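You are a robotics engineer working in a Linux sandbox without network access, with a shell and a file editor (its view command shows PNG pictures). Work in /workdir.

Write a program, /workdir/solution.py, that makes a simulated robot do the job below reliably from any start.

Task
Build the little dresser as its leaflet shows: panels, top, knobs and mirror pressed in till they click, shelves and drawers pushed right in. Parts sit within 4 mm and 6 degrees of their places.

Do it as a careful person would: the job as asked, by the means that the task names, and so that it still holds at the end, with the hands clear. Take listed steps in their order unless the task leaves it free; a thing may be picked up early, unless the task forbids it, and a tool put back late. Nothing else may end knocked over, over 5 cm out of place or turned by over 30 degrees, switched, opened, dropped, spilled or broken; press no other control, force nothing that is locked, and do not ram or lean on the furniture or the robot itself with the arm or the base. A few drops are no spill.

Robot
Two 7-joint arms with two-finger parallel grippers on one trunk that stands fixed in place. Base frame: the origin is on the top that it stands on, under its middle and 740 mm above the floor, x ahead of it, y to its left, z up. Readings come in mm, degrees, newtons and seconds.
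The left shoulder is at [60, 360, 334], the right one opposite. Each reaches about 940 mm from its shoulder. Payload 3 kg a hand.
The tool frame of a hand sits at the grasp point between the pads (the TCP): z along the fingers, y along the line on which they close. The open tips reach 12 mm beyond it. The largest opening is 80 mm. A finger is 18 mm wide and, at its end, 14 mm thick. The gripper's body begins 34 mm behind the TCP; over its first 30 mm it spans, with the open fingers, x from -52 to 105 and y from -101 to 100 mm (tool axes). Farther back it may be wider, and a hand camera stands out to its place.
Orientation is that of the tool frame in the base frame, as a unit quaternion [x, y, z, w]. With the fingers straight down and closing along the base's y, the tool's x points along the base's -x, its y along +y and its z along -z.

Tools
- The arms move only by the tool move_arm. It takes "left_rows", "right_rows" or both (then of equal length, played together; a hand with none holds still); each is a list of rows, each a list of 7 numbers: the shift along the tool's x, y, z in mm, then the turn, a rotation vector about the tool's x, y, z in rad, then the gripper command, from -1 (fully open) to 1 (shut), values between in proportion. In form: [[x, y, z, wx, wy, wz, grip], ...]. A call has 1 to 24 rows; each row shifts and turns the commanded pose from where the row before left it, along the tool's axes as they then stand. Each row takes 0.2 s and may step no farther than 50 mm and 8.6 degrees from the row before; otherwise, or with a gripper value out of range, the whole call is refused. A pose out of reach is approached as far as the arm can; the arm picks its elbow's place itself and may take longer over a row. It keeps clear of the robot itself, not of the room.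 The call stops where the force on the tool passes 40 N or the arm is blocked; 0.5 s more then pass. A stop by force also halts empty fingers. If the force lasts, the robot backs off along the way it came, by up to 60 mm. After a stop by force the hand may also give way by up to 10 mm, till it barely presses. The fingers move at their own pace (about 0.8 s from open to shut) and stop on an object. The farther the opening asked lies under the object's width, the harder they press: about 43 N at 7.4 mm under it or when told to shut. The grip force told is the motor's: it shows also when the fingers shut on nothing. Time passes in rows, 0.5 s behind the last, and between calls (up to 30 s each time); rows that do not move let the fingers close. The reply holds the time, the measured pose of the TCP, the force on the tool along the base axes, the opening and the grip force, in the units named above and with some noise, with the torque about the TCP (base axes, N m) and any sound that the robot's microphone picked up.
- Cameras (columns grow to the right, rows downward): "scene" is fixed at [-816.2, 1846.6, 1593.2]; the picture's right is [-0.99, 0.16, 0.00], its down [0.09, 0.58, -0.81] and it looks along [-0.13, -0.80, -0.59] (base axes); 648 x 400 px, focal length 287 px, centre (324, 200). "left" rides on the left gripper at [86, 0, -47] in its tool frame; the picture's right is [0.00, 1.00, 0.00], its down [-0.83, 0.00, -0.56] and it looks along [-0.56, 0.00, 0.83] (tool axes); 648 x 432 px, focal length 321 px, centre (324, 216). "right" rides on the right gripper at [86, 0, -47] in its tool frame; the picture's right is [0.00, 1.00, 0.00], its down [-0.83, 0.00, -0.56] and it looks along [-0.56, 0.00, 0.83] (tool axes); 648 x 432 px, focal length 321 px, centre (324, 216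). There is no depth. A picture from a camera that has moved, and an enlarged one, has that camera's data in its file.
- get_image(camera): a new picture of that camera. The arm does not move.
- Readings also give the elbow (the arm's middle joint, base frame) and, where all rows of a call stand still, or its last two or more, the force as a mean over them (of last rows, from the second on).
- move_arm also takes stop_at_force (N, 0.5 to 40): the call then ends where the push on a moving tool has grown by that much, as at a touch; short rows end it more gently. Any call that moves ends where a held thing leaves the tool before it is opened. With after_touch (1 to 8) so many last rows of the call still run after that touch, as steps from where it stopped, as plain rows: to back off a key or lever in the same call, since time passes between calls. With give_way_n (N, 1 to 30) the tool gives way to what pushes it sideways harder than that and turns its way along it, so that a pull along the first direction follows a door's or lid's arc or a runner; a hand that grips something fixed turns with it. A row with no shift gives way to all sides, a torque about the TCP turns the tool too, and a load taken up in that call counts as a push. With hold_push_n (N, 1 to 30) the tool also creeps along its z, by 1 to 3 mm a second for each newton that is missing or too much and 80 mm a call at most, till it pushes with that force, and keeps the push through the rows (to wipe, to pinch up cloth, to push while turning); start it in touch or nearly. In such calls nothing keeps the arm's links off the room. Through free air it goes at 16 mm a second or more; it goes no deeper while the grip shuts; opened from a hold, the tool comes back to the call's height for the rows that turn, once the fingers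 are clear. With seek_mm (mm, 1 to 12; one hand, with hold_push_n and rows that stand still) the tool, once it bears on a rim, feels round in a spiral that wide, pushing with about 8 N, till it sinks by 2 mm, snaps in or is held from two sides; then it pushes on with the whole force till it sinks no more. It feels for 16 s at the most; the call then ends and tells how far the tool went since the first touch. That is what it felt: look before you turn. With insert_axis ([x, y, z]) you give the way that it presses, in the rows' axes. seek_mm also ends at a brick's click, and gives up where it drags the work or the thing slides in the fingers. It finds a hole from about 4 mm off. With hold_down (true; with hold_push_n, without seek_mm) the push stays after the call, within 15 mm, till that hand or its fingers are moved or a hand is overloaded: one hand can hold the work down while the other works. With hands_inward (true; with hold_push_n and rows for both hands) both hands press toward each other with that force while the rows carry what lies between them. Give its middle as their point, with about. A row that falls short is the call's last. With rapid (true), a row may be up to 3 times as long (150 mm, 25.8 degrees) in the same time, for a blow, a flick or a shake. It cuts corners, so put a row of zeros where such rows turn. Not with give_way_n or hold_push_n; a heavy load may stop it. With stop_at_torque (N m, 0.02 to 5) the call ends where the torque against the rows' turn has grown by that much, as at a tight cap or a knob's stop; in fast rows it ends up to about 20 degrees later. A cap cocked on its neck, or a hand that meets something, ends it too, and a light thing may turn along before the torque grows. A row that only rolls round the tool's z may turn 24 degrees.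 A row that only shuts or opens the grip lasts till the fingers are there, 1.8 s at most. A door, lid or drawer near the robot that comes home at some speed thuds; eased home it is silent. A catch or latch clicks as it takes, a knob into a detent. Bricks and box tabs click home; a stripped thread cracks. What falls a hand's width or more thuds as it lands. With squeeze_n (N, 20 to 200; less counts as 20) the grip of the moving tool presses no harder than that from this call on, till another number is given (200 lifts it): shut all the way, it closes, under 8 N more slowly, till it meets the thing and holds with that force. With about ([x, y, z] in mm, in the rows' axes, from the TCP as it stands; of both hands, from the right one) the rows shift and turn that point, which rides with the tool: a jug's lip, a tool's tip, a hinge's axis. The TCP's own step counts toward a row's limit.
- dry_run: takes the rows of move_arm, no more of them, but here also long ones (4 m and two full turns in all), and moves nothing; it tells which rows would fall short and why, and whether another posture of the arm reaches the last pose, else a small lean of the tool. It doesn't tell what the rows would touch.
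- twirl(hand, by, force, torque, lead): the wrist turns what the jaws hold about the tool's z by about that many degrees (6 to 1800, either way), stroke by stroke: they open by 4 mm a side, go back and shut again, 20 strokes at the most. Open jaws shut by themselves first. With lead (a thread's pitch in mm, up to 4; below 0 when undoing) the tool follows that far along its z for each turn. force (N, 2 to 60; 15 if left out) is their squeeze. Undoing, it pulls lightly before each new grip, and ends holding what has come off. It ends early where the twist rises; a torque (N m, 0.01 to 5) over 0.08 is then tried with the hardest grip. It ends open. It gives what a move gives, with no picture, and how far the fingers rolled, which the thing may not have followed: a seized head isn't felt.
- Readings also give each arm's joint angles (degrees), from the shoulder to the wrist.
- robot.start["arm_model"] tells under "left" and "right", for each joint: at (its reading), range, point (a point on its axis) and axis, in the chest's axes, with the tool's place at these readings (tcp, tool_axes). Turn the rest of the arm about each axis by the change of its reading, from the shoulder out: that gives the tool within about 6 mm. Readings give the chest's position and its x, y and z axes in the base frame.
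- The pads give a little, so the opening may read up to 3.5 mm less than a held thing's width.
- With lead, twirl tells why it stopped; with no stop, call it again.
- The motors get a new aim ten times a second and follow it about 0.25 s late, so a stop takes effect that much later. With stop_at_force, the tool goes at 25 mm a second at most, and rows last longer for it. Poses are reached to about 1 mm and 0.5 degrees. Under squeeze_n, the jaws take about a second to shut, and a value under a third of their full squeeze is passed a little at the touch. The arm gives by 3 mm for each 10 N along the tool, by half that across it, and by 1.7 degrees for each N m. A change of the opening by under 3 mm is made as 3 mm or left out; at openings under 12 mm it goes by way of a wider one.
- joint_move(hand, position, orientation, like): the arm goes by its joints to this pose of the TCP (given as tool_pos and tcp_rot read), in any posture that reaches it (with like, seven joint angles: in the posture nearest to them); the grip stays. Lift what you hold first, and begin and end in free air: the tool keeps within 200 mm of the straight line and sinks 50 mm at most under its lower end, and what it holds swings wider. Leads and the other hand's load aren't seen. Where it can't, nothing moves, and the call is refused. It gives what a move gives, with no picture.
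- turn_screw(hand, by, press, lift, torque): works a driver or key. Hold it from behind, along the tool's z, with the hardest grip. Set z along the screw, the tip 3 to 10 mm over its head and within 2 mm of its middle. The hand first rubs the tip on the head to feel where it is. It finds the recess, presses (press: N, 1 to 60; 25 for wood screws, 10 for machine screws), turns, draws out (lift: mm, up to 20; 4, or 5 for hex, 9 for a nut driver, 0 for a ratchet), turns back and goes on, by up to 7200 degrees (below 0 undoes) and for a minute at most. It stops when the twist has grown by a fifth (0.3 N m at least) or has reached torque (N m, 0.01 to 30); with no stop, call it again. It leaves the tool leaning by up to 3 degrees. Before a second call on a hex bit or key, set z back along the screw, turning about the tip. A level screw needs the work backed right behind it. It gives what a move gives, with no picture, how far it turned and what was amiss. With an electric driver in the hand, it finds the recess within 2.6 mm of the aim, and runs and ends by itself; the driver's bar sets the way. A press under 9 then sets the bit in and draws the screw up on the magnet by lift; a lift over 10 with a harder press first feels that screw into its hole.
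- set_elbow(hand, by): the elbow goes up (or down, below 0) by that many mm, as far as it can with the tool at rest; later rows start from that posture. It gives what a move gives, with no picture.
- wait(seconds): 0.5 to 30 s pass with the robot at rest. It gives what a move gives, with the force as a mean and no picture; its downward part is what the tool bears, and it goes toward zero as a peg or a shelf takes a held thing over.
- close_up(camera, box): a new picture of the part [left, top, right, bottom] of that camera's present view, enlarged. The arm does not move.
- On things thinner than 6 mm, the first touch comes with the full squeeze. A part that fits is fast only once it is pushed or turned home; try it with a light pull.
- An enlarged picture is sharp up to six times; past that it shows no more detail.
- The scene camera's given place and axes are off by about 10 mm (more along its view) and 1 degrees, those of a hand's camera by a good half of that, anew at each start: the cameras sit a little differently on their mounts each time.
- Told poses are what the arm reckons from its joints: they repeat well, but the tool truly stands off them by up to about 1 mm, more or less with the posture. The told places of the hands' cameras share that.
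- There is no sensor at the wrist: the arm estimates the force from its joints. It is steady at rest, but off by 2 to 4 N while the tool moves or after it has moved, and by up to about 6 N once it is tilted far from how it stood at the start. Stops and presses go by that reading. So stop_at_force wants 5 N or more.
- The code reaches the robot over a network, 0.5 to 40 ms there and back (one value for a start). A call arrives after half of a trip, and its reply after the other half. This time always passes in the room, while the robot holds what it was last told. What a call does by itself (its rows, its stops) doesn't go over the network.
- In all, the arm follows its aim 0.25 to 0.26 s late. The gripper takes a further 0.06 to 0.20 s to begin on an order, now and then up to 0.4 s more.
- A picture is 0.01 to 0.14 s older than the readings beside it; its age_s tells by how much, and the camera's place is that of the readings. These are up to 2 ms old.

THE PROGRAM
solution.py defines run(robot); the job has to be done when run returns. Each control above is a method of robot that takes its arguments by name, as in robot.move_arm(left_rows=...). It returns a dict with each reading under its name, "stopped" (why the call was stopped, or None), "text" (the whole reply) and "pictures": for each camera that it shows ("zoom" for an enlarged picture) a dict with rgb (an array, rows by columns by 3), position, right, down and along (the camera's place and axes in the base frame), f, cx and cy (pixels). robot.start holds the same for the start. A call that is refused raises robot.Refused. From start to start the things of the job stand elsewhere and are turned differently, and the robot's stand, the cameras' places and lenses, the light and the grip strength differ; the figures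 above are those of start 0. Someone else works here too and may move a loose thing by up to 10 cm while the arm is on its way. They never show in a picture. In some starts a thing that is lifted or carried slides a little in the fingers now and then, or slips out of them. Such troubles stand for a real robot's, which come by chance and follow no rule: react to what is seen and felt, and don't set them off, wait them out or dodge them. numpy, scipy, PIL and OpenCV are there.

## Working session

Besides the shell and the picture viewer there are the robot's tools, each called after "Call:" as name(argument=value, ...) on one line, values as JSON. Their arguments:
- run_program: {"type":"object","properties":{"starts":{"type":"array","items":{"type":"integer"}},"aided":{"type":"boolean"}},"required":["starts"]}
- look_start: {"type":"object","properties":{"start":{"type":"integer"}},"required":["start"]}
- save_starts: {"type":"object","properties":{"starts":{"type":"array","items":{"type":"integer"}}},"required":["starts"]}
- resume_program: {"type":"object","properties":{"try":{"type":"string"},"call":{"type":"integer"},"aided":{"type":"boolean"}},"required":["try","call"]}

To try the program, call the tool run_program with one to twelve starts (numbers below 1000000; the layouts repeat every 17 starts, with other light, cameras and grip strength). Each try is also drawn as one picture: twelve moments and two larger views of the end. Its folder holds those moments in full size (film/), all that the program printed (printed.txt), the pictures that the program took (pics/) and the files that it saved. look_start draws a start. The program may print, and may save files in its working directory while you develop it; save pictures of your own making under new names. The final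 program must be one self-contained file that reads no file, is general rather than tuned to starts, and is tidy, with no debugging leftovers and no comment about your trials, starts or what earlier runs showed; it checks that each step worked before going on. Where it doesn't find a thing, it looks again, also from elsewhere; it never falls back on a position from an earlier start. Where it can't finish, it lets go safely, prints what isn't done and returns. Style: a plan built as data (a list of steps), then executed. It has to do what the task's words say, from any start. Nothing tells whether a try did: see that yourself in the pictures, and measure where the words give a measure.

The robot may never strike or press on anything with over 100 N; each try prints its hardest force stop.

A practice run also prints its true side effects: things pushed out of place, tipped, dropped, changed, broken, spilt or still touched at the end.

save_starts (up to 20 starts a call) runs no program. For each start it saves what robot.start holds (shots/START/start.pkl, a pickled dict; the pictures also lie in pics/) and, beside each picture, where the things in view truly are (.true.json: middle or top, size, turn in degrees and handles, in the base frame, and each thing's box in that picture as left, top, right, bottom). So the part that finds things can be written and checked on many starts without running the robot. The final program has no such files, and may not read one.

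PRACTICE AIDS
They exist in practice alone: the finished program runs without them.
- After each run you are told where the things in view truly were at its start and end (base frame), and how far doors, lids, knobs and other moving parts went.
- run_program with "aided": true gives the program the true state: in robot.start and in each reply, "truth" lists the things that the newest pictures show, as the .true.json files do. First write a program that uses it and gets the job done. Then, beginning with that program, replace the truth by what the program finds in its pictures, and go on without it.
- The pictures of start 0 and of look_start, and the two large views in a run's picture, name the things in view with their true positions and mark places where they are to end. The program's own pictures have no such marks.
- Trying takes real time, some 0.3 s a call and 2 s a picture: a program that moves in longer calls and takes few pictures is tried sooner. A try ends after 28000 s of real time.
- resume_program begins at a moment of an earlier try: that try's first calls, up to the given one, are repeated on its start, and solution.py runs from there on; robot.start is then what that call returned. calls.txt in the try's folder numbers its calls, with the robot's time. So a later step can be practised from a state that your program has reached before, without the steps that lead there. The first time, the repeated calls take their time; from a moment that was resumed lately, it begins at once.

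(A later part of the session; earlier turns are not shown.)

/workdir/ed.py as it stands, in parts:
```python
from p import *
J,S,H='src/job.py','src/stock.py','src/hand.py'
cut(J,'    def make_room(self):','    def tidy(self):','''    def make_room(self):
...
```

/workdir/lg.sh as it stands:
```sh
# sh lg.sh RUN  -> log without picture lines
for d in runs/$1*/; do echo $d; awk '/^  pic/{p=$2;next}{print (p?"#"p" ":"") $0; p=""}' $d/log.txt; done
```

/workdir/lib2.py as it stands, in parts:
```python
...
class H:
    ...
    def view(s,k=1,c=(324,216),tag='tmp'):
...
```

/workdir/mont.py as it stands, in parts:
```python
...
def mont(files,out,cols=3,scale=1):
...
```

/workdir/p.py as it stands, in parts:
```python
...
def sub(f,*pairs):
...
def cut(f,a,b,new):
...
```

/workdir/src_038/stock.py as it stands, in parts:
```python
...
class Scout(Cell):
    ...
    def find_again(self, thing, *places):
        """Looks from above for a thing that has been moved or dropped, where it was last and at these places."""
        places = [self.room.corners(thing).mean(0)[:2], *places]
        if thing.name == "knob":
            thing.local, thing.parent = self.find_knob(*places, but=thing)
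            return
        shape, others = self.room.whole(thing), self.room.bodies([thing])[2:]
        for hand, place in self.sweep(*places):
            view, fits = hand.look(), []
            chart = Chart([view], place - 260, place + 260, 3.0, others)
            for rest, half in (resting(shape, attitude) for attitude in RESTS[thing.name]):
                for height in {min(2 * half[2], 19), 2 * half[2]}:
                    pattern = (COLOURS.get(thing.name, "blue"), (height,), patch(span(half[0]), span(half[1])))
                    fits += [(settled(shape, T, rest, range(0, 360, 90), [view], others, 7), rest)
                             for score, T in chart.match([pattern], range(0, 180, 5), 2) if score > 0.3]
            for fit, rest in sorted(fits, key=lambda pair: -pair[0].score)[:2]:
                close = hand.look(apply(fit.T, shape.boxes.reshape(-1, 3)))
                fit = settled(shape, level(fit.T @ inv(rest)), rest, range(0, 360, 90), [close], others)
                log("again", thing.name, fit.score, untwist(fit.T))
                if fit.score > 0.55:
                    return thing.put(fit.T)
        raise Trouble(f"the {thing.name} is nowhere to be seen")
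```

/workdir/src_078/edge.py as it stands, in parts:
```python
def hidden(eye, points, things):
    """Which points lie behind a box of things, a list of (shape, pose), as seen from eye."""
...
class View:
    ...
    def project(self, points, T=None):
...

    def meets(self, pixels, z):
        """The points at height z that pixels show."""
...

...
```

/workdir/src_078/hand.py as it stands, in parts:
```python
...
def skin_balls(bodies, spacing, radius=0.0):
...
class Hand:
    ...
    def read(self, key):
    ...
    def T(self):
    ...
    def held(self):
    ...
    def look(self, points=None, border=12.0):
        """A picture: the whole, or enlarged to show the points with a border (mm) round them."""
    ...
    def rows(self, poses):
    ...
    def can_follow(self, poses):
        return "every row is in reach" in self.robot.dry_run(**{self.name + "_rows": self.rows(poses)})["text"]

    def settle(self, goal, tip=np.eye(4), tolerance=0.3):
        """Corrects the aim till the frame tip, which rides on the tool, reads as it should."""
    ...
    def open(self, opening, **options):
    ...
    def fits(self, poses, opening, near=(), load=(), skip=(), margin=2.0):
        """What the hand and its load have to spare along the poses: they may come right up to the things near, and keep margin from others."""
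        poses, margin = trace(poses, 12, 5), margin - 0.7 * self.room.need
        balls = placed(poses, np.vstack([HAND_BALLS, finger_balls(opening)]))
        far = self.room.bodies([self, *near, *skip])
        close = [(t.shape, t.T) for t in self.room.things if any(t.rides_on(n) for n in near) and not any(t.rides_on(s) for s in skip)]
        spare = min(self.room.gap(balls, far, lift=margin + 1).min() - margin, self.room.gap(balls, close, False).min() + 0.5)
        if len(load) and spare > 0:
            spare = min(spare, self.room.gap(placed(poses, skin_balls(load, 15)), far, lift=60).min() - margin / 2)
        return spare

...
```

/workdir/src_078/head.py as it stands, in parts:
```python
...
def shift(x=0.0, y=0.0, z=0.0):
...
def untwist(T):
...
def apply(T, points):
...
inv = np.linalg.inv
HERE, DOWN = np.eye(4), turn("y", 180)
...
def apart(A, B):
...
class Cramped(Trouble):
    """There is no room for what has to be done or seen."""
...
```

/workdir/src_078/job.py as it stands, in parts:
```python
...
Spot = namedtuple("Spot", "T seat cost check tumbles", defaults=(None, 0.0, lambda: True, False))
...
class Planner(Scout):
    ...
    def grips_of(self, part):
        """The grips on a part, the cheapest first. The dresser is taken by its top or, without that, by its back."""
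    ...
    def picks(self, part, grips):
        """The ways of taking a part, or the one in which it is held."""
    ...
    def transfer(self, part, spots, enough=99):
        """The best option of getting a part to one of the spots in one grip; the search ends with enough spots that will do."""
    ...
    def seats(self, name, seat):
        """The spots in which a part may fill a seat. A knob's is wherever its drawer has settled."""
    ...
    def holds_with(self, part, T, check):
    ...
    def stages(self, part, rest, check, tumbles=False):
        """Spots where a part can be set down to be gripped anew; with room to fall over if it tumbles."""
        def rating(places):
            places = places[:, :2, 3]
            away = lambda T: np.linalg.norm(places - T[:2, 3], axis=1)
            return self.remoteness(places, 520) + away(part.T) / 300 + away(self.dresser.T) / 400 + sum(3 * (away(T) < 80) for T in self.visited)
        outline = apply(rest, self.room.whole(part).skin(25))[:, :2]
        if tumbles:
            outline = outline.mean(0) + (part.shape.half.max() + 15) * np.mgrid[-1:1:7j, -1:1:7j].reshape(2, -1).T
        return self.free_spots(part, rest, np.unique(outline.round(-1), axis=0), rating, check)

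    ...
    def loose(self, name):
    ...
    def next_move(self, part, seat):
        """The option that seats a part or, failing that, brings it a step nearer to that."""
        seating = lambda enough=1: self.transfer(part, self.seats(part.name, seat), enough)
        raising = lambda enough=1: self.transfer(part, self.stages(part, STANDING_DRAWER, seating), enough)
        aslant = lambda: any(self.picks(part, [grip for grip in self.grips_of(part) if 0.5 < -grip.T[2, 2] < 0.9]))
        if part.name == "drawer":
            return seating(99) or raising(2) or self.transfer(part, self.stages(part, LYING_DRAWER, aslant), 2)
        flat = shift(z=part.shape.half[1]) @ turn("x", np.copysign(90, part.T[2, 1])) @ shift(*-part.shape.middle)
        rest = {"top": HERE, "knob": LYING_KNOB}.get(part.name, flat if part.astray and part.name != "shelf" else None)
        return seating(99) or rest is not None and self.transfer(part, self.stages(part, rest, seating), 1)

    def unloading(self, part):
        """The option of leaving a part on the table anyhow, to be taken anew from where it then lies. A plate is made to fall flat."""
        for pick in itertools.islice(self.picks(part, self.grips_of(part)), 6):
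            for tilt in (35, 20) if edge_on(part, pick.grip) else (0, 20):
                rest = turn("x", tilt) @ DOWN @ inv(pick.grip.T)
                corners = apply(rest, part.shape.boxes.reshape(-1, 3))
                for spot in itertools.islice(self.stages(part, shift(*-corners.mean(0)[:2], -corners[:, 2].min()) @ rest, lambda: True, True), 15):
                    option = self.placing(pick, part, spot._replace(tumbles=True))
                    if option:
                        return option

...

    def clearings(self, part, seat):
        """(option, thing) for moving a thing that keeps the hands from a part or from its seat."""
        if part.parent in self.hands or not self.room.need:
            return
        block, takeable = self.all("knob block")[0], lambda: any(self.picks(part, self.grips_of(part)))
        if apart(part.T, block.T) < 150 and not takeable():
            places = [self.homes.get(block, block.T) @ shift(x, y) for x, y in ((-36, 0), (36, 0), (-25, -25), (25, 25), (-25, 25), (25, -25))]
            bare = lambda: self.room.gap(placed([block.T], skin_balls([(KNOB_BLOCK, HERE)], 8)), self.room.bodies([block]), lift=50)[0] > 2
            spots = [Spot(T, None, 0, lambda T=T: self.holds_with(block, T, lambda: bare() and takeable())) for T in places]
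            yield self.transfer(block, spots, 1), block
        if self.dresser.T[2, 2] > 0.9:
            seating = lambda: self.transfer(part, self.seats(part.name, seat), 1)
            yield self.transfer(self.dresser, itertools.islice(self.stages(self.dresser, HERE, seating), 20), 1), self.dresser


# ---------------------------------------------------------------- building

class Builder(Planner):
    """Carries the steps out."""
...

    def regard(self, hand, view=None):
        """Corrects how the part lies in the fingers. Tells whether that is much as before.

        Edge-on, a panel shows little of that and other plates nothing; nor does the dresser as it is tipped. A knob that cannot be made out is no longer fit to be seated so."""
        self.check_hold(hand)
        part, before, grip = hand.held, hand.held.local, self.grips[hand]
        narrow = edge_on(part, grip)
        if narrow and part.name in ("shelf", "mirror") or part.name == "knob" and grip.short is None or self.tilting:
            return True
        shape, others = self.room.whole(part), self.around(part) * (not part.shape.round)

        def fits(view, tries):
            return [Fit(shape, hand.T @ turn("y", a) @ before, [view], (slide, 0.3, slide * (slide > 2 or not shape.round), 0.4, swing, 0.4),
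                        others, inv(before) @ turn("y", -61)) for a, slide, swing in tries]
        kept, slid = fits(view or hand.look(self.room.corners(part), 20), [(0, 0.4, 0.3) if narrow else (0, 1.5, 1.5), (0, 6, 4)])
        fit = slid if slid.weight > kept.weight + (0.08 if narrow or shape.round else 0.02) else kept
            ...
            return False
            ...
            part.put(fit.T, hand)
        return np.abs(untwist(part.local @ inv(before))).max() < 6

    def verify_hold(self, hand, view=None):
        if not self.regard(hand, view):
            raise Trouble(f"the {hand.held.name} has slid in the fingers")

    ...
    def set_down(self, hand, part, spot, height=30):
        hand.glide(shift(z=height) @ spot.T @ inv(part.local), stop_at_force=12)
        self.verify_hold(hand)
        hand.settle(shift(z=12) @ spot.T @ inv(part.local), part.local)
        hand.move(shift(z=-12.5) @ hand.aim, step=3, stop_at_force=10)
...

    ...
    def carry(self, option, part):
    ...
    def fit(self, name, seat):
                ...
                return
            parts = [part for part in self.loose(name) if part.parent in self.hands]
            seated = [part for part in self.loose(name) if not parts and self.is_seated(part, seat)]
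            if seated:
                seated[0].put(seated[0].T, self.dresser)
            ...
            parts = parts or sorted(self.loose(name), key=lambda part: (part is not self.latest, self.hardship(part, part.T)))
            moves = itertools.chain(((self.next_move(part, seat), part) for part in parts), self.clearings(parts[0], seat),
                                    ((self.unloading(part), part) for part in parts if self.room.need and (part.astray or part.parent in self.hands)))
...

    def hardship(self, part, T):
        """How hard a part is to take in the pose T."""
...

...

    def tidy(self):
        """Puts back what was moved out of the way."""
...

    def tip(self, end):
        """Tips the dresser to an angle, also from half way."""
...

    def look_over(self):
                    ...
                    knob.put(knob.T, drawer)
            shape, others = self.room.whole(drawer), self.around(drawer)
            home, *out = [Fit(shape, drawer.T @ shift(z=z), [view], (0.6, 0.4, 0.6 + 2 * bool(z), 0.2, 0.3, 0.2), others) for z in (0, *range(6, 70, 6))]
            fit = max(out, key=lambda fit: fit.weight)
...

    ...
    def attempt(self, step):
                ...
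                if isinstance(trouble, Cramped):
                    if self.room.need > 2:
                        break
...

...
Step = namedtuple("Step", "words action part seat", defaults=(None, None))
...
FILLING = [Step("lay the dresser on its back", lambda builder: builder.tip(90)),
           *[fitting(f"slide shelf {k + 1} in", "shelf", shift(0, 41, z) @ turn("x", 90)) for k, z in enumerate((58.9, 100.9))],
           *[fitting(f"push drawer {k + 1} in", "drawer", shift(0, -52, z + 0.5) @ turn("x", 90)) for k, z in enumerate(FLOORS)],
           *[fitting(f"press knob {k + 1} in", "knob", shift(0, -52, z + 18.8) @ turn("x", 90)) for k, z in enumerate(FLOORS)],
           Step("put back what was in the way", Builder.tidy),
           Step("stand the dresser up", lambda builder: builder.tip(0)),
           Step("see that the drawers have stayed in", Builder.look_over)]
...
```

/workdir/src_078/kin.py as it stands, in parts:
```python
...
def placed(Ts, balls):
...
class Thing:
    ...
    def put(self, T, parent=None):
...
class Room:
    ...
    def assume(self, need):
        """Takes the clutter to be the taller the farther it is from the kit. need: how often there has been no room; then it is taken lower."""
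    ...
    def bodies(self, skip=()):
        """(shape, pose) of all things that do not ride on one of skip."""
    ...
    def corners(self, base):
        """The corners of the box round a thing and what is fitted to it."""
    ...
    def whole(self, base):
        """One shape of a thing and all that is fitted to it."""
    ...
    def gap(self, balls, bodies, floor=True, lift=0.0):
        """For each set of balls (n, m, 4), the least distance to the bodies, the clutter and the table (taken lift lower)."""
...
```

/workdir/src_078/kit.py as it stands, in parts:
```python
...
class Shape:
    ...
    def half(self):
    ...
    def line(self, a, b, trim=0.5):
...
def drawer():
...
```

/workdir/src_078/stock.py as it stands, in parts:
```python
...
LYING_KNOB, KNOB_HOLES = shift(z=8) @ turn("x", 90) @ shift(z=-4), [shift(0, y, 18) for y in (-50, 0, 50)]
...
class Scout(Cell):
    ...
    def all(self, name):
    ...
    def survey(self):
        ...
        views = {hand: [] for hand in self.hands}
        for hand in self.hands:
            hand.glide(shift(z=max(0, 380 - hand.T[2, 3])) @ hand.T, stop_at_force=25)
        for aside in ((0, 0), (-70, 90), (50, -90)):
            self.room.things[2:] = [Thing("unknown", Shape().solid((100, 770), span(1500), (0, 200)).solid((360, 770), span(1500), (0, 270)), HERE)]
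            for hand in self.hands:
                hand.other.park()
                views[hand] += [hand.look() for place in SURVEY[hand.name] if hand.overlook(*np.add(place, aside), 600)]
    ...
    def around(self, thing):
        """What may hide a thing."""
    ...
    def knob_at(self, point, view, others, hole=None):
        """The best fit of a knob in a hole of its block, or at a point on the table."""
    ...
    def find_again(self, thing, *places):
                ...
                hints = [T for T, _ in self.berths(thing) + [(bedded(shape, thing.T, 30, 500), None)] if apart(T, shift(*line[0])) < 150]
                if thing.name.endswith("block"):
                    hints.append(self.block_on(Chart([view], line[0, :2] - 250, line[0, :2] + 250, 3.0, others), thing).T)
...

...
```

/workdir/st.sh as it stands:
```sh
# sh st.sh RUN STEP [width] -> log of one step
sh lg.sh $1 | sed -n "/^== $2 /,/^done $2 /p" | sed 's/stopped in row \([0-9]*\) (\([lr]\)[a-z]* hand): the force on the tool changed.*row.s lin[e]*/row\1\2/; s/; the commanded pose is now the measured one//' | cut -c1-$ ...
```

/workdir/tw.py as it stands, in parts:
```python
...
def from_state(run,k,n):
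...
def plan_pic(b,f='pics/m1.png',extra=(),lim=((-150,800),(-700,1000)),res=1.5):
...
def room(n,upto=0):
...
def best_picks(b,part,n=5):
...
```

```bash
cd /workdir && cat > t18.py <<'E'
exec(open('off.py').read())
from mont import mont
b=from_state('079_start70',13,2); b.room.assume(3)
ims=[]
for part in b.loose('knob'):
    print(untwist(part.T).round(),part.parent and part.parent.name); best_picks(b,part,8)
c=b.all('knob block')[0].T[:2,3]
ims.append(plan_pic(b,None,lim=((c[0]-300,c[0]+300),(c[1]-200,c[1]+450)),res=1))
mont(ims,'pics/m1.png',1,1)
E
python3 t18.py; sed -n 184,323p src/hand.py
```

```text
[ 509.  128.    8.   23. -115. -115.] None
knob [509.06 128.24   8.  ] 0 fit; 20:-3.7 20:-4.2 0:-4.6 0:-6.1 20:-6.1 20:-7.1 0:-7.7 20:-8.5
[ 470. -237.    8.   49.  -94.  -94.] None
knob [ 469.9  -236.57    8.  ] 0 fit; 20:-5.2 20:-5.2 20:-7.5 20:-7.5 20:-7.7 20:-7.7 20:-8.0 20:-8.0
        bodies, load, neighbour = self.room.bodies([self, *skip]), skin_balls(load, 40, 10), self.neighbour(beside)
        margin = 10 if self.room.need < 2 else 3
        spare = [np.minimum(self.room.gap(np.concatenate(arm.links(q)[2:], 1), bodies) - 8, self.elbow_room(q, load, neighbour) - margin)
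                 for q in np.array_split(way.reshape(-1, 7), 1 + way.size // 3000)]
        spare, slack, first = np.concatenate(spare).reshape(len(way), -1).min(1), arm.slack(way).min(1), way[:, 0]
        cost = 20 / (spare.clip(0, 30) + 8) + 20 / slack.clip(1, 30) + 0.15 * np.abs(first - self.q).sum(1) + 0.3 * np.abs(first[:, 2])
        return [(which[k], cost[k], first[k]) for k in np.argsort(cost) if spare[k] > 0 and slack[k] > 4]

    def postures(self, poses, load=(), skip=(), beside=None):
        """(cost, posture) for those postures at the first pose from which the arm can follow the others, best first."""
        if any(apart(T, poses[0]) < 50 and np.linalg.norm(untwist(inv(T) @ poses[0])[3:]) < 25 for T in self.barred):
            return []
        return [(cost, q) for _, cost, q in self.follow(np.array([trace(poses, 40, 10)]), 48 if self.room.need < 2 else 160, load, skip, beside)]

    def screen(self, places, way, opening, skip):
        """For a way of the tool, given in each of the frames places: the cost of following it, or infinity."""
        ways, costs = places[:, None] @ np.array(way), np.full(len(places), np.inf)
        balls, bodies, kept = np.vstack([HAND_BALLS, finger_balls(opening)[::3]]), self.room.bodies([self, *skip]), np.arange(len(places))
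        kept = kept[(np.linalg.norm(ways[:, :, :3, 3] - 300 * ways[:, :, :3, 2] - self.arm.points[0], axis=2) < 800).all(1)]
        for k in np.argsort(ways[0, :, 2, 3]):
            kept = np.concatenate([some[self.room.gap(placed(ways[some, k], balls), bodies, lift=5) > 3] for some in np.array_split(kept, 8)])
        for k, cost, _ in self.follow(ways[kept], 4, skip=skip)[::-1] if len(kept) else []:
            costs[kept[k]] = cost
        return costs

    # -- moves by the joints

    def route(self, goal, margin):
        """Postures that lead to goal, with straight and free lines in joint space between them."""
        arm, ends = self.arm, np.array([self.q, goal])
        load, bodies, neighbour = skin_balls(self.room.riders(self), 30, 8), self.room.bodies([self]), self.neighbour(self.other.q)

        def clearance(q):
            balls = np.concatenate(self.body(q, load)[1:], 1)
            spare = np.minimum(self.room.gap(balls, bodies), self.elbow_room(q, load, neighbour))
            if self.held and self.held.name == "plinth":
                spare = np.minimum(spare, 1000 * ((arm.chain(q)[0] @ self.held.local)[:, 2, 2] - 0.88))
            return spare

        def free(a, b):
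            q = np.linspace(a, b, 2 + int(np.abs(b - a).max() / 0.035))
            eased = at_ends - 3 + 60 * np.abs(q[:, None] - ends).max(2)
            return (clearance(q) >= np.minimum(margin, eased.min(1))).all()

        at_ends, T = clearance(ends), arm.chain(ends)[0]
        if free(*ends):
            return ends
        raised = [arm.solve(shift(z=z) @ T, ends)[0] for z in (60, 140, 250)]
        blends = self.rng.uniform(size=(400, 7))
        blends = blends * raised[2][0] + (1 - blends) * raised[2][1] + self.rng.normal(size=(400, 7)) * self.rng.uniform(0.1, 1, (400, 1))
        nodes = np.vstack(raised + [blends.clip(arm.lo + 0.15, arm.hi - 0.15)])
        nodes = np.vstack([ends, nodes[(clearance(nodes) > margin) & (arm.slack(nodes) > 5)][:70]])
        length = np.linalg.norm((nodes[:, None] - nodes) * (2, 2, 1.5, 1.5, 0.7, 0.7, 0.4), axis=2) ** 1.2 + 0.5
        checked = set()
        for _ in range(250):
            distance, before = dijkstra(length, indices=1, return_predecessors=True)
            if not np.isfinite(distance[0]):
                break
            path = [0]
            while path[-1] != 1:
                path.append(before[path[-1]])
            for a, b in zip(path, path[1:]):
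                if (a, b) not in checked and not free(nodes[a], nodes[b]):
                    length[a, b] = length[b, a] = 0
                    break
                checked.add((a, b))
            else:
                return nodes[path]
        return None

    def travel(self, goal):
        """Through free air to a posture, in hops so short that the robot takes them straight. Tells whether it got there."""
        for margin in (30, 30, 18, 10):
            route = self.route(goal, margin)
            if route is not None and all(self.hop(q) for a, b in zip(route, route[1:]) for q in
                                         np.linspace(a, b, 2 + int(np.abs(b - a) @ (1, 1, 1, 1, 0.5, 0.5, 0.1) / 1.3))[1:]):
                return True
            self.other.park()
        return False

    def hop(self, q):
        """To a posture nearby: by the joints or, where the robot will not do that, by rows along the same way."""
        poses = list(self.arm.chain(np.linspace(self.q, q, 9))[0][1:])
        try:
            reply = self.cell.call("joint_move", hand=self.name, position=poses[-1][:3, 3].tolist(),
                                   orientation=Rot.from_matrix(poses[-1][:3, :3]).as_quat().tolist(), like=np.degrees(q).tolist())
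            self.aim = self.T if reply["stopped"] else poses[-1]
        except self.robot.Refused:
            if not self.can_follow(poses):
                return False
            self.glide(*poses)
            return np.abs(self.q - q).max() < 0.4
        if reply["stopped"]:
            raise (Trouble if "left the tool" in reply["stopped"] else Bumped)(f"the {self.name} arm was stopped on its way")
        return True

    @contextmanager
    def keeping_still(self):
        """Meanwhile this arm does not make way for the other."""
        was, self.busy = self.busy, True
        try:
            yield
        finally:
            self.busy = was

    def park(self):
        """Raises the arm out of the way. Tells whether it is there."""
        if np.abs(self.q - self.rest)[:6].max() < 0.3:
            return True
        if self.busy:
            return False
        with self.keeping_still():
            return self.travel(np.r_[self.rest[:6], self.q[6]])

    def enter(self, poses, postures=None):
        """Goes to the first of the poses, in a posture from which the robot will follow the others."""
        for _, q in (postures or self.postures(poses, self.room.riders(self)))[:3]:
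            if ball_gap(np.concatenate(self.body(q[None], np.empty((0, 4))), 1), self.neighbour(self.other.q))[0] < 150:
                self.other.park()
            try:
                if self.travel(q) and self.move(poses[0]) and (len(poses) < 2 or self.can_follow(poses[1:])):
                    return
            except Bumped:
                self.barred.append(poses[0])
                raise
        self.barred.append(poses[0])
        raise Unreachable(f"the {self.name} arm does not get there")


class Cell:
    """The robot with its two hands, its latest readings, and the room."""

    def __init__(self, robot):
        self.robot, self.reading, self.room, self.sounds = robot, robot.start, Room(), []
        self.hands = [Hand(self, name) for name in ("left", "right")]

    def call(self, control, **arguments):
        self.reading = getattr(self.robot, control)(**arguments)
        self.sounds += [line for line in self.reading["text"].splitlines() if line.startswith("heard")]
        return self.reading
```

View /workdir/pics/m1.png

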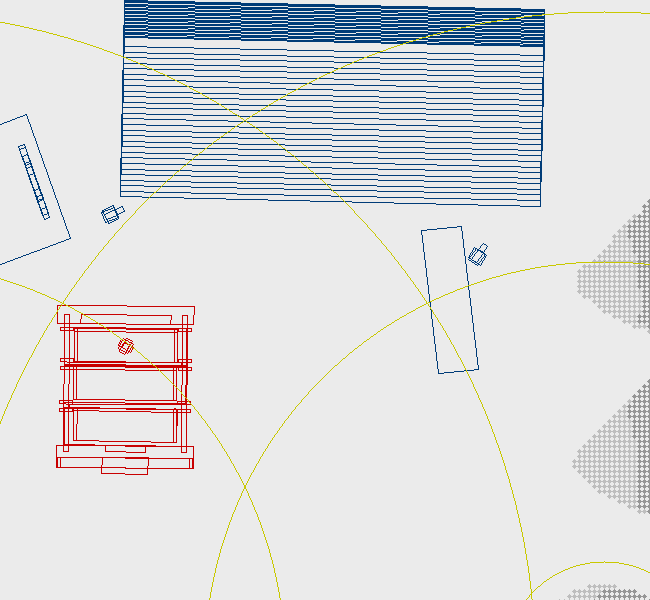

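```bash
cd /workdir && for d in runs/078_* runs/079_*; do sh lg.sh ${d#runs/} | awk -v n=${d#*start} '/^== 16/{on=1;s=n": "} on&&/^grip/{s=s $3" "} on&&/STOP/{s=s"STOP "} on&&/^tipped/{s=s $2" "$3" "$4" "; t=1} on&&t&&/measure plinth/{s=s" shift "$5" "$6" | ";t=0} on&&/^front/{s=s $6" "} on&&/^done 17/{print s;on=0}'; done
```

```text
55: left [-4.7 4.4 9.6]  shift [-6.5 2.4 | 1.09 1.37 1.91 
56: right [-5.8 -6.2 6.5]  shift [-1.7 0.2 | 0.66 0.28 0.94 
59: right [-1.0 3.9 -2.0]  shift [-1.2 0.5 | 0.41 0.79 0.34 
60: right [-2.3 -2.3 3.5]  shift [-7.4 1.4 | 1.49 2.32 0.65 
60: right [-4.8 -2.0 6.4]  shift [-9.3 2.0 | 1.70 0.40 0.63 
61: right [-5.3 -1.5 2.0]  shift [-3.1 1.6 | 0.57 0.19 0.32 
62: right [-5.2 2.9 -0.1]  shift [-6.0 0.9 | 0.61 3.15 0.81 
62: right [-5.6 -1.6 11.3]  shift [-11.8 0.8 | 1.71 0.33 0.42 
63: right [-3.4 2.4 3.5]  shift [-1.6 -0.1 | 0.69 1.10 1.24 
64: right [-3.2 -4.0 2.8]  shift [-3.5 -1.3 | 0.25 0.69 0.96 
65: right [-0.8 0.8 2.5]  shift [0.4 0.6 | 0.53 0.46 0.65 
66: right [-2.4 0.5 -1.0]  shift [-5.0 1.4 | 0.60 0.96 0.55 
67: left [0.1 -2.4 3.1]  shift [1.4 -2.0 | 0.43 0.64 0.45 
69: right [-3.6 5.4 2.3]  shift [-2.5 1.0 | 1.87 0.21 0.31 
71: right [-6.4 -2.1 5.2]  shift [-1.4 -1.3 | 0.41 0.69 0.49 
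73: right [-0.1 0.9 -3.2]  shift [-3.6 -2.1 | 1.13 3.32 1.33 
73: right [-3.6 -1.0 1.2]  shift [-3.9 -0.7 | 1.22 0.52 1.17 
74: right [-4.1 -0.8 5.4]  shift [-8.5 -0.1 | 1.29 3.36 0.76 
74: right [-3.3 -3.0 6.7]  shift [-7.5 -0.9 | 1.58 2.99 0.69 
75: right [-2.6 2.3 2.4]  shift [-1.7 1.6 | 0.01 0.49 0.27 
76: right [-1.9 2.9 -2.3]  shift [-2.4 1.5 | 0.62 0.86 4.67 
77: right [0.8 2.9 6.1]  shift [-0.9 -0.1 | 0.11 -0.09 0.58 
78: right [-6.1 -2.5 3.6]  shift [-6.5 0.5 | 0.86 0.91 0.34 
```

```bash
cd /workdir && python3 - <<'E'
from p import *
sub('src/hand.py','''        return "every row is in reach" in self.robot.dry_run(**{self.name + "_rows": self.rows(poses)})["text"]''',
'''        rows = self.rows(poses[::-1][::1 + len(poses) // 25][::-1])
        return "every row is in reach" in self.robot.dry_run(**{self.name + "_rows": rows})["text"]''',
'margin - 0.7 * self.room.need','margin - (0, 0.7, 1.4, 3.5, 7.5)[self.room.need]')
sub('src/job.py','if self.room.need > 2:','if self.room.need > 3:',
'''            shape, others = self.room.whole(drawer), self.around(drawer)
''','''            if drawer.fitted:
                seat = min((dresser.T @ step.seat for step in FILLING if step.part == "drawer"), key=lambda T: apart(T, drawer.T))
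                drawer.put(seat @ shift(x=(inv(seat) @ drawer.T)[0, 3]), dresser)
            shape, others = self.room.whole(drawer), self.around(drawer)
''',
# no putting back
'''           Step("put back what was in the way", Builder.tidy),
''','',
'''itertools.islice(self.stages(part, shift(*-corners.mean(0)[:2], -corners[:, 2].min()) @ rest, lambda: True, True), 15):''',
'''self.stages(part, shift(*-corners.mean(0)[:2], -corners[:, 2].min()) @ rest, lambda: True, True):''',
'''(part.shape.half.max() + 15) * np.mgrid''','''max(part.shape.half.max() + 15, 35) * np.mgrid''',
'''        rest = {"top": HERE, "knob": LYING_KNOB}.get(''','''        rest = {"top": HERE, "knob": shift(z=2.5 * (part.parent in self.hands)) @ LYING_KNOB}.get(''',
# knob hidden
'''        if narrow and part.name in ("shelf", "mirror") or part.name == "knob" and grip.short is None or self.tilting:
            return True
''','''        covered = part.shape.round and hidden((hand.T @ hand.camera)[:3, 3], apply(part.T, part.shape.points), self.around(part)).mean() > 0.2
        if narrow and part.name in ("shelf", "mirror") or part.name == "knob" and grip.short is None or covered or self.tilting:
            return True
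''',
'''    def regard(self, hand, view=None):
        """Corrects how the part lies in the fingers. Tells whether that is much as before.
''','''    def regard(self, hand, view=None, limit=6):
        """Corrects how the part lies in the fingers. Tells whether that is as before, within limit mm and degrees.
''',
'inv(before))).max() < 6','inv(before))).max() < limit',
'''    def verify_hold(self, hand, view=None):
        if not self.regard(hand, view):''','''    def verify_hold(self, hand, view=None, limit=6):
        if not self.regard(hand, view, limit):''',
'''stop_at_force=12)
        self.verify_hold(hand)
        hand.settle(shift(z=12)''','''stop_at_force=12)
        self.verify_hold(hand, limit=6 if height > 12 else 18)
        hand.settle(shift(z=12)''',
'''self.clearings(parts[0], seat),''','''self.clearings(parts, seat),''',
'''                return
            parts = [part for part in self.loose(name) if part.parent in self.hands]
''','''                return
            for hand in self.hands:
                if hand.held and hand.held.name != name:
                    self.put_aside(hand.held)
            parts = [part for part in self.loose(name) if part.parent in self.hands]
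''')
cut('src/job.py','    def tidy(self):','    def tip(self, end):','')
cut('src/job.py','    def clearings(self','\n\n# ---------------------------------------------------------------- building','''    def asides(self, block, check):
        """Spots for a block that leave it near its first place."""
        places = [self.homes.get(block, block.T) @ shift(x, y) for x, y in ((-36, 0), (36, 0), (-25, -25), (25, 25), (-25, 25), (25, -25), (0, 0))]
        bare = lambda: self.room.gap(placed([block.T], skin_balls([(block.shape, HERE)], 8)), self.room.bodies([block]), lift=50)[0] > 2
        return [Spot(T, None, 0, lambda T=T: self.holds_with(block, T, lambda: bare() and check())) for T in places]

    def clearings(self, parts, seat):
        """(option, thing) for moving a thing that keeps the hands from one of the parts or from their seat."""
        if parts[0].parent in self.hands or not self.room.need:
            return
        block = self.all("knob block")[0]
        for part in parts:
            takeable = lambda: any(self.picks(part, self.grips_of(part)))
            if apart(part.T, block.T) < 150 and not takeable():
                yield self.transfer(block, self.asides(block, takeable), 1), block
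        if self.dresser.T[2, 2] > 0.9:
            seating = lambda: self.transfer(parts[0], self.seats(parts[0].name, seat), 1)
            yield self.transfer(self.dresser, itertools.islice(self.stages(self.dresser, HERE, seating), 20), 1), self.dresser
''')
sub('src/job.py','''    def hardship(self''','''    def put_aside(self, thing):
        """Sets a thing down that was being moved out of the way."""
        spots = self.asides(thing, lambda: True) if thing in self.homes else self.stages(thing, HERE, lambda: True)
        option = self.transfer(thing, spots, 1)
        if not option:
            raise Cramped(f"there is no place for the {thing.name}")
        self.carry(option, thing)

    def hardship(self''')
sub('src/stock.py','''                if thing.name.endswith("block"):''','''                if thing.name == "knob":
                    hints.append(self.knob_at(view.meets(view.project(line[0]), 8), hand.look(line[:1], 22), others).T)
                if thing.name.endswith("block"):''')
E
cat e1.py; grep -n "PLAN\[\|FILLING" x0.py tw.py dbg.py | head
```

```text
import os,json,traceback,signal
def _alarm(*a): raise RuntimeError('too slow')
def run(robot):
    cfg=json.load(open('/workdir/cfg.json')); b=Builder(robot); first=0; k=-1
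    DROP.update(cfg.get('drop',{})); DRNG[0]=np.random.default_rng(int(abs(robot.start['left_tool_pos'][0])*10)+cfg.get('seed',0))
    if robot.start['clock']>1 and 'resume' in cfg: cfg=min(cfg['resume'],key=lambda c:abs(c['clock']-robot.start['clock']))
    if robot.start['clock']>1: first=cfg['step']; restore(b,cfg['state'])
    try:
        todo=[(k,PLAN[k]) for k in cfg.get('steps',range(len(PLAN))) if first<=k<=cfg.get('last',99)]; rep=2
        while todo:
            k,step=todo.pop(0)
            try: signal.signal(signal.SIGALRM,_alarm); signal.alarm(900)
            except ValueError: pass
            t=time.process_time(); log('==',k,step.words); ok=b.attempt(step); dump(b,f'state{k+1}.pkl'); log('done',k,ok,'clock',b.reading['clock'],'cpu',time.process_time()-t); flush()
            if not ok: print('FAILED',k); b.give_up(); break
            if step is FILLING[-1] and b.loose('drawer') and rep: rep-=1; print('REDO'); todo[:0]=list(enumerate(FILLING,6))
        if os.path.exists('/workdir/exp.py'): exec(open('/workdir/exp.py').read(),globals()|{'b':b})
    except Trouble as e: log('TROUBLE',e); print('TROUBLE',k,e)
    except Exception: print(traceback.format_exc()[-900:])
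    try: signal.alarm(0)
    except ValueError: pass
    flush()
def flush(): open('log.txt','w').write('\n'.join(LOG))
tw.py:55:    for st in PLAN[:upto]:
```

```bash
cd /workdir && cat cfg.json && sh mk.sh && wc -l src/*.py solution.py && cat rs2.py && cat final.sh && cat mk.sh && python3 -c "import ast;ast.parse(open('solution.py').read())"
```

```text
{"last":99}
   148 src/edge.py
   324 src/hand.py
    92 src/head.py
  1036 src/job.py
   199 src/kin.py
   146 src/kit.py
    12 src/main.py
   171 src/see.py
   317 src/stock.py
  2519 solution.py
  4964 total
# python3 rs2.py RUN:K:STEP:LAST ... -> cfg with several resume points
import sys,json,pickle
out=[]
for a in sys.argv[1:]:
    run,k,step,last=a.split(':'); d=f'/workdir/runs/{run}/'; st=pickle.load(open(d+f'state{k}.pkl','rb'))
    L=[l.split() for l in open(d+'calls.txt') if l.strip() and l.split()[0].isdigit()]
    print(run,st['clock'],[l[:3] for l in L if abs(float(l[1])-st['clock'])<0.06])
    out.append(dict(clock=st['clock'],state=d+f'state{k}.pkl',step=int(step),last=int(last)))
json.dump(dict(resume=out),open('/workdir/cfg.json','w'))
# builds the final program from src/, without the log lines
cat src/head.py src/kit.py src/kin.py src/edge.py src/see.py src/hand.py src/stock.py src/job.py src/main.py | grep -v '^ *log(' > solution.py
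python3 -c "import ast;ast.parse(open('solution.py').read())"; grep -n 'log(' solution.py | grep -v np.log; wc -l solution.py
cat src/head.py src/kit.py src/kin.py src/edge.py src/see.py src/hand.py src/stock.py $(ls src/job.py 2>/dev/null) x0.py e1.py > solution.py; python3 -c "import ast;ast.parse(open(\"solution.py\").read())"
```

```bash
cd /workdir && cat e1.py && cat off.py | head -80
```

```text
import os,json,traceback,signal
def _alarm(*a): raise RuntimeError('too slow')
def run(robot):
    cfg=json.load(open('/workdir/cfg.json')); b=Builder(robot); first=0; k=-1
    DROP.update(cfg.get('drop',{})); DRNG[0]=np.random.default_rng(int(abs(robot.start['left_tool_pos'][0])*10)+cfg.get('seed',0))
    if robot.start['clock']>1 and 'resume' in cfg: cfg=min(cfg['resume'],key=lambda c:abs(c['clock']-robot.start['clock']))
    if robot.start['clock']>1: first=cfg['step']; restore(b,cfg['state'])
    try:
        todo=[(k,PLAN[k]) for k in cfg.get('steps',range(len(PLAN))) if first<=k<=cfg.get('last',99)]; rep=2
        while todo:
            k,step=todo.pop(0)
            try: signal.signal(signal.SIGALRM,_alarm); signal.alarm(900)
            except ValueError: pass
            t=time.process_time(); log('==',k,step.words); ok=b.attempt(step); dump(b,f'state{k+1}.pkl'); log('done',k,ok,'clock',b.reading['clock'],'cpu',time.process_time()-t); flush()
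            if not ok: print('FAILED',k); b.give_up(); break
            if step is FILLING[-1] and b.loose('drawer') and rep: rep-=1; print('REDO'); todo[:0]=list(enumerate(FILLING,6))
        if os.path.exists('/workdir/exp.py'): exec(open('/workdir/exp.py').read(),globals()|{'b':b})
    except Trouble as e: log('TROUBLE',e); print('TROUBLE',k,e)
    except Exception: print(traceback.format_exc()[-900:])
    try: signal.alarm(0)
    except ValueError: pass
    flush()
def flush(): open('log.txt','w').write('\n'.join(LOG))
import pickle,time
exec(''.join(open(f'/workdir/src/{n}.py').read() for n in('head','kit','kin','edge','see','hand','stock','job'))+open('/workdir/x0.py').read()+open('/workdir/dbg.py').read())
class Fake:
    class Refused(Exception): pass
    def __init__(s,n): s.start=pickle.load(open(f'/workdir/shots/{n}/start.pkl','rb'))
exec(open('/workdir/tw.py').read())
```

```bash
cd /workdir && python3 rs2.py 079_start68:14:14:99 079_start70:13:13:99 079_start72:13:13:99 && sh mk.sh && cat cfg.json; sh st.sh 079_start68 14 200 | tail -12
```

```text
079_start68 930.1 [['806', '930.1', 's'], ['807', '930.1', 's']]
079_start70 1013.6 [['820', '1013.6', 's']]
079_start72 924.1 [['757', '924.1', 's']]
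{"resume": [{"clock": 930.1, "state": "/workdir/runs/079_start68/state14.pkl", "step": 14, "last": 99}, {"clock": 1013.6, "state": "/workdir/runs/079_start70/state13.pkl", "step": 13, "last": 99}, {"clock": 924.1, "state": "/workdir/runs/079_start72/state13.pkl", "step": 13, "last": 99}]}#96 measure knob 0.24 [7.3 -0.3 0.0 -0.0 -0.0 1.0]
TROUBLE the knob is not where it was
#100 again knob [530.5 -200.2 0.0] 4 0.43 -7.05 [530.2 -199.6 4.8 66.4 129.3 -56.8]
#106 again knob [406.7 -204.8 0.0] 4 0.00 0.00 [388.5 -231.0 8.0 79.3 -50.5 -50.5]
#108 TROUBLE the knob is nowhere to be seen
#112 again knob [531.3 -199.8 0.0] 4 0.47 5.86 [530.7 -199.5 10.8 -163.4 -44.6 -4.6]
#117 TROUBLE the knob is nowhere to be seen
#121 again knob [530.9 -199.9 0.0] 4 0.44 -3.23 [529.4 -194.5 10.8 121.1 13.8 8.8]
#126 TROUBLE the knob is nowhere to be seen
#130 again knob [530.3 -200.0 0.0] 4 0.40 -13.79 [530.3 -195.4 6.5 46.7 30.2 -58.9]
#135 TROUBLE the knob is nowhere to be seen
done 14 False clock 1239.70 cpu 71.65
```

Call:
resume_program(try="079_start68", call=807)

```text
start 68: the program ran to its end; ended at 1179 s after 186 calls; force stops 0; side effects: none; picture: runs/080_start68/film.png
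truly, at the start (base frame, mm): dresser plinth middle [429.0, 23.0, 9.0], turned 161.0 degrees; slide-in shelf middle [532.0, 281.0, 49.0], turned 1.0 degrees; slide-in shelf middle [533.0, 240.0, 49.0], turned 1.0 degrees; little drawer middle [414.0, -116.0, 19.0], turned -180.0 degrees; little drawer middle [226.0, -234.0, 19.0], turned -146.0 degrees; back panel middle [531.0, 404.0, 80.0], turned 1.0 degrees; side panel middle [531.0, 363.0, 80.0], turned -89.0 degrees; side panel middle [532.0, 322.0, 80.0], turned -89.0 degrees; dresser top middle [257.0, 295.0, 14.0], turned 28.0 degrees; drawer knob middle [505.0, -196.0, 8.0], turned -91.0 degrees; round mirror middle [534.0, 199.0, 57.0], turned 1.0 degrees; dresser leaflet middle [646.0, -58.0, 133.0], turned -90.0 degrees; panel block middle [532.0, 302.0, 10.0], turned -89.0 degrees; knob block middle [425.0, -219.0, 9.0], turned -72.0 degrees; dish divider middle [265.0, 495.0, 35.0], turned -180.0 degrees; dish divider middle [265.0, 535.0, 35.0], turned -180.0 degrees
truly, at the end (base frame, mm): dresser plinth middle [436.0, 38.0, 9.0], turned 75.0 degrees; slide-in shelf middle [438.0, 38.0, 58.0], turned -105.0 degrees; little drawer middle [444.0, 37.0, 121.0], turned 75.0 degrees; little drawer middle [444.0, 37.0, 79.0], turned 75.0 degrees; little drawer middle [443.0, 36.0, 37.0], turned 75.0 degrees; back panel middle [394.0, 50.0, 79.0], turned -105.0 degrees; side panel middle [454.0, 95.0, 79.0], turned 75.0 degrees; side panel middle [423.0, -19.0, 79.0], turned -105.0 degrees; dresser top middle [436.0, 38.0, 154.0], turned 75.0 degrees; drawer knob middle [483.0, -100.0, 8.0], turned -30.0 degrees; drawer knob middle [453.0, -84.0, 8.0], turned -23.0 degrees; round mirror middle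 [413.0, 45.0, 206.0], turned -105.0 degrees
press knob 3 in: the knob is not where it was
press knob 3 in: no grip gets the knob to its place
```

Call:
resume_program(try="079_start70", call=820)

```text
start 70: the program ran to its end; ended at 1353 s after 230 calls; force stops 0; side effects: none; picture: runs/081_start70/film.png
truly, at the start (base frame, mm): dresser plinth middle [301.0, 79.0, 9.0], turned 1.0 degrees; slide-in shelf middle [512.0, 288.0, 49.0], turned 19.0 degrees; slide-in shelf middle [526.0, 249.0, 49.0], turned 19.0 degrees; little drawer middle [268.0, -94.0, 19.0], turned 154.0 degrees; little drawer middle [430.0, -75.0, 19.0], turned 177.0 degrees; little drawer middle [237.0, -247.0, 19.0], turned 170.0 degrees; back panel middle [472.0, 404.0, 80.0], turned 19.0 degrees; side panel middle [485.0, 365.0, 80.0], turned -71.0 degrees; side panel middle [499.0, 327.0, 80.0], turned -71.0 degrees; dresser top middle [302.0, 274.0, 14.0], turned 79.0 degrees; drawer knob middle [467.0, -235.0, 8.0], turned 145.0 degrees; round mirror middle [539.0, 211.0, 57.0], turned 19.0 degrees; dresser leaflet middle [620.0, -88.0, 133.0], turned -91.0 degrees; panel block middle [505.0, 307.0, 10.0], turned -71.0 degrees; knob block middle [422.0, -205.0, 9.0], turned -83.0 degrees; dish divider middle [265.0, 495.0, 35.0], turned -180.0 degrees
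truly, at the end (base frame, mm): dresser plinth middle [359.0, 119.0, 9.0], turned 89.0 degrees; slide-in shelf middle [362.0, 119.0, 100.0], turned 89.0 degrees; little drawer middle [366.0, 119.0, 37.0], turned 89.0 degrees; little drawer middle [366.0, 119.0, 121.0], turned 89.0 degrees; little drawer middle [366.0, 120.0, 79.0], turned 89.0 degrees; back panel middle [315.0, 119.0, 79.0], turned -91.0 degrees; side panel middle [361.0, 60.0, 79.0], turned -91.0 degrees; dresser top middle [359.0, 119.0, 154.0], turned 89.0 degrees; drawer knob middle [414.0, 118.0, 37.0], turned -91.0 degrees; drawer knob middle [414.0, 119.0, 79.0], turned -91.0 degrees; round mirror middle [335.0, 119.0, 206.0], turned -91.0 degrees
press knob 2 in: no grip gets the knob to its place
press knob 3 in: no grip gets the knob to its place
press knob 3 in: no grip gets the knob to its place
press knob 3 in: no grip gets the knob to its place
press knob 3 in: no grip gets the knob to its place
```

Call:
resume_program(try="079_start72", call=757)

```text
start 72: the program ran to its end; ended at 1203 s after 236 calls; force stops 0; side effects: none; picture: runs/082_start72/film.png
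truly, at the start (base frame, mm): dresser plinth middle [341.0, 461.0, 9.0], turned 151.0 degrees; slide-in shelf middle [498.0, 671.0, 49.0], turned -8.0 degrees; slide-in shelf middle [492.0, 630.0, 49.0], turned -8.0 degrees; little drawer middle [236.0, 303.0, 19.0], turned 180.0 degrees; little drawer middle [445.0, 301.0, 19.0], turned 179.0 degrees; little drawer middle [284.0, 149.0, 19.0], turned -179.0 degrees; back panel middle [514.0, 793.0, 80.0], turned -8.0 degrees; side panel middle [509.0, 752.0, 80.0], turned -98.0 degrees; side panel middle [503.0, 712.0, 80.0], turned -98.0 degrees; dresser top middle [183.0, 661.0, 14.0], turned -104.0 degrees; drawer knob middle [451.0, 125.0, 8.0], turned -118.0 degrees; drawer knob middle [512.0, 85.0, 8.0], turned 35.0 degrees; round mirror middle [487.0, 590.0, 57.0], turned -8.0 degrees; white corner tray middle [469.0, -40.0, 15.0], turned -90.0 degrees; dish divider middle [265.0, 895.0, 35.0], turned -180.0 degrees; knob block middle [434.0, 176.0, 9.0], turned -90.0 degrees
truly, at the end (base frame, mm): dresser plinth middle [231.0, 777.0, 9.0], turned -105.0 degrees; little drawer middle [223.0, 779.0, 79.0], turned -105.0 degrees; little drawer middle [222.0, 779.0, 121.0], turned -105.0 degrees; little drawer middle [223.0, 778.0, 37.0], turned -105.0 degrees; back panel middle [273.0, 766.0, 79.0], turned -104.0 degrees; side panel middle [213.0, 720.0, 79.0], turned -105.0 degrees; side panel middle [243.0, 835.0, 79.0], turned 75.0 degrees; dresser top middle [231.0, 777.0, 154.0], turned -104.0 degrees; round mirror middle [254.0, 771.0, 206.0], turned 75.0 degrees
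stand the dresser up: the plinth has shifted
```

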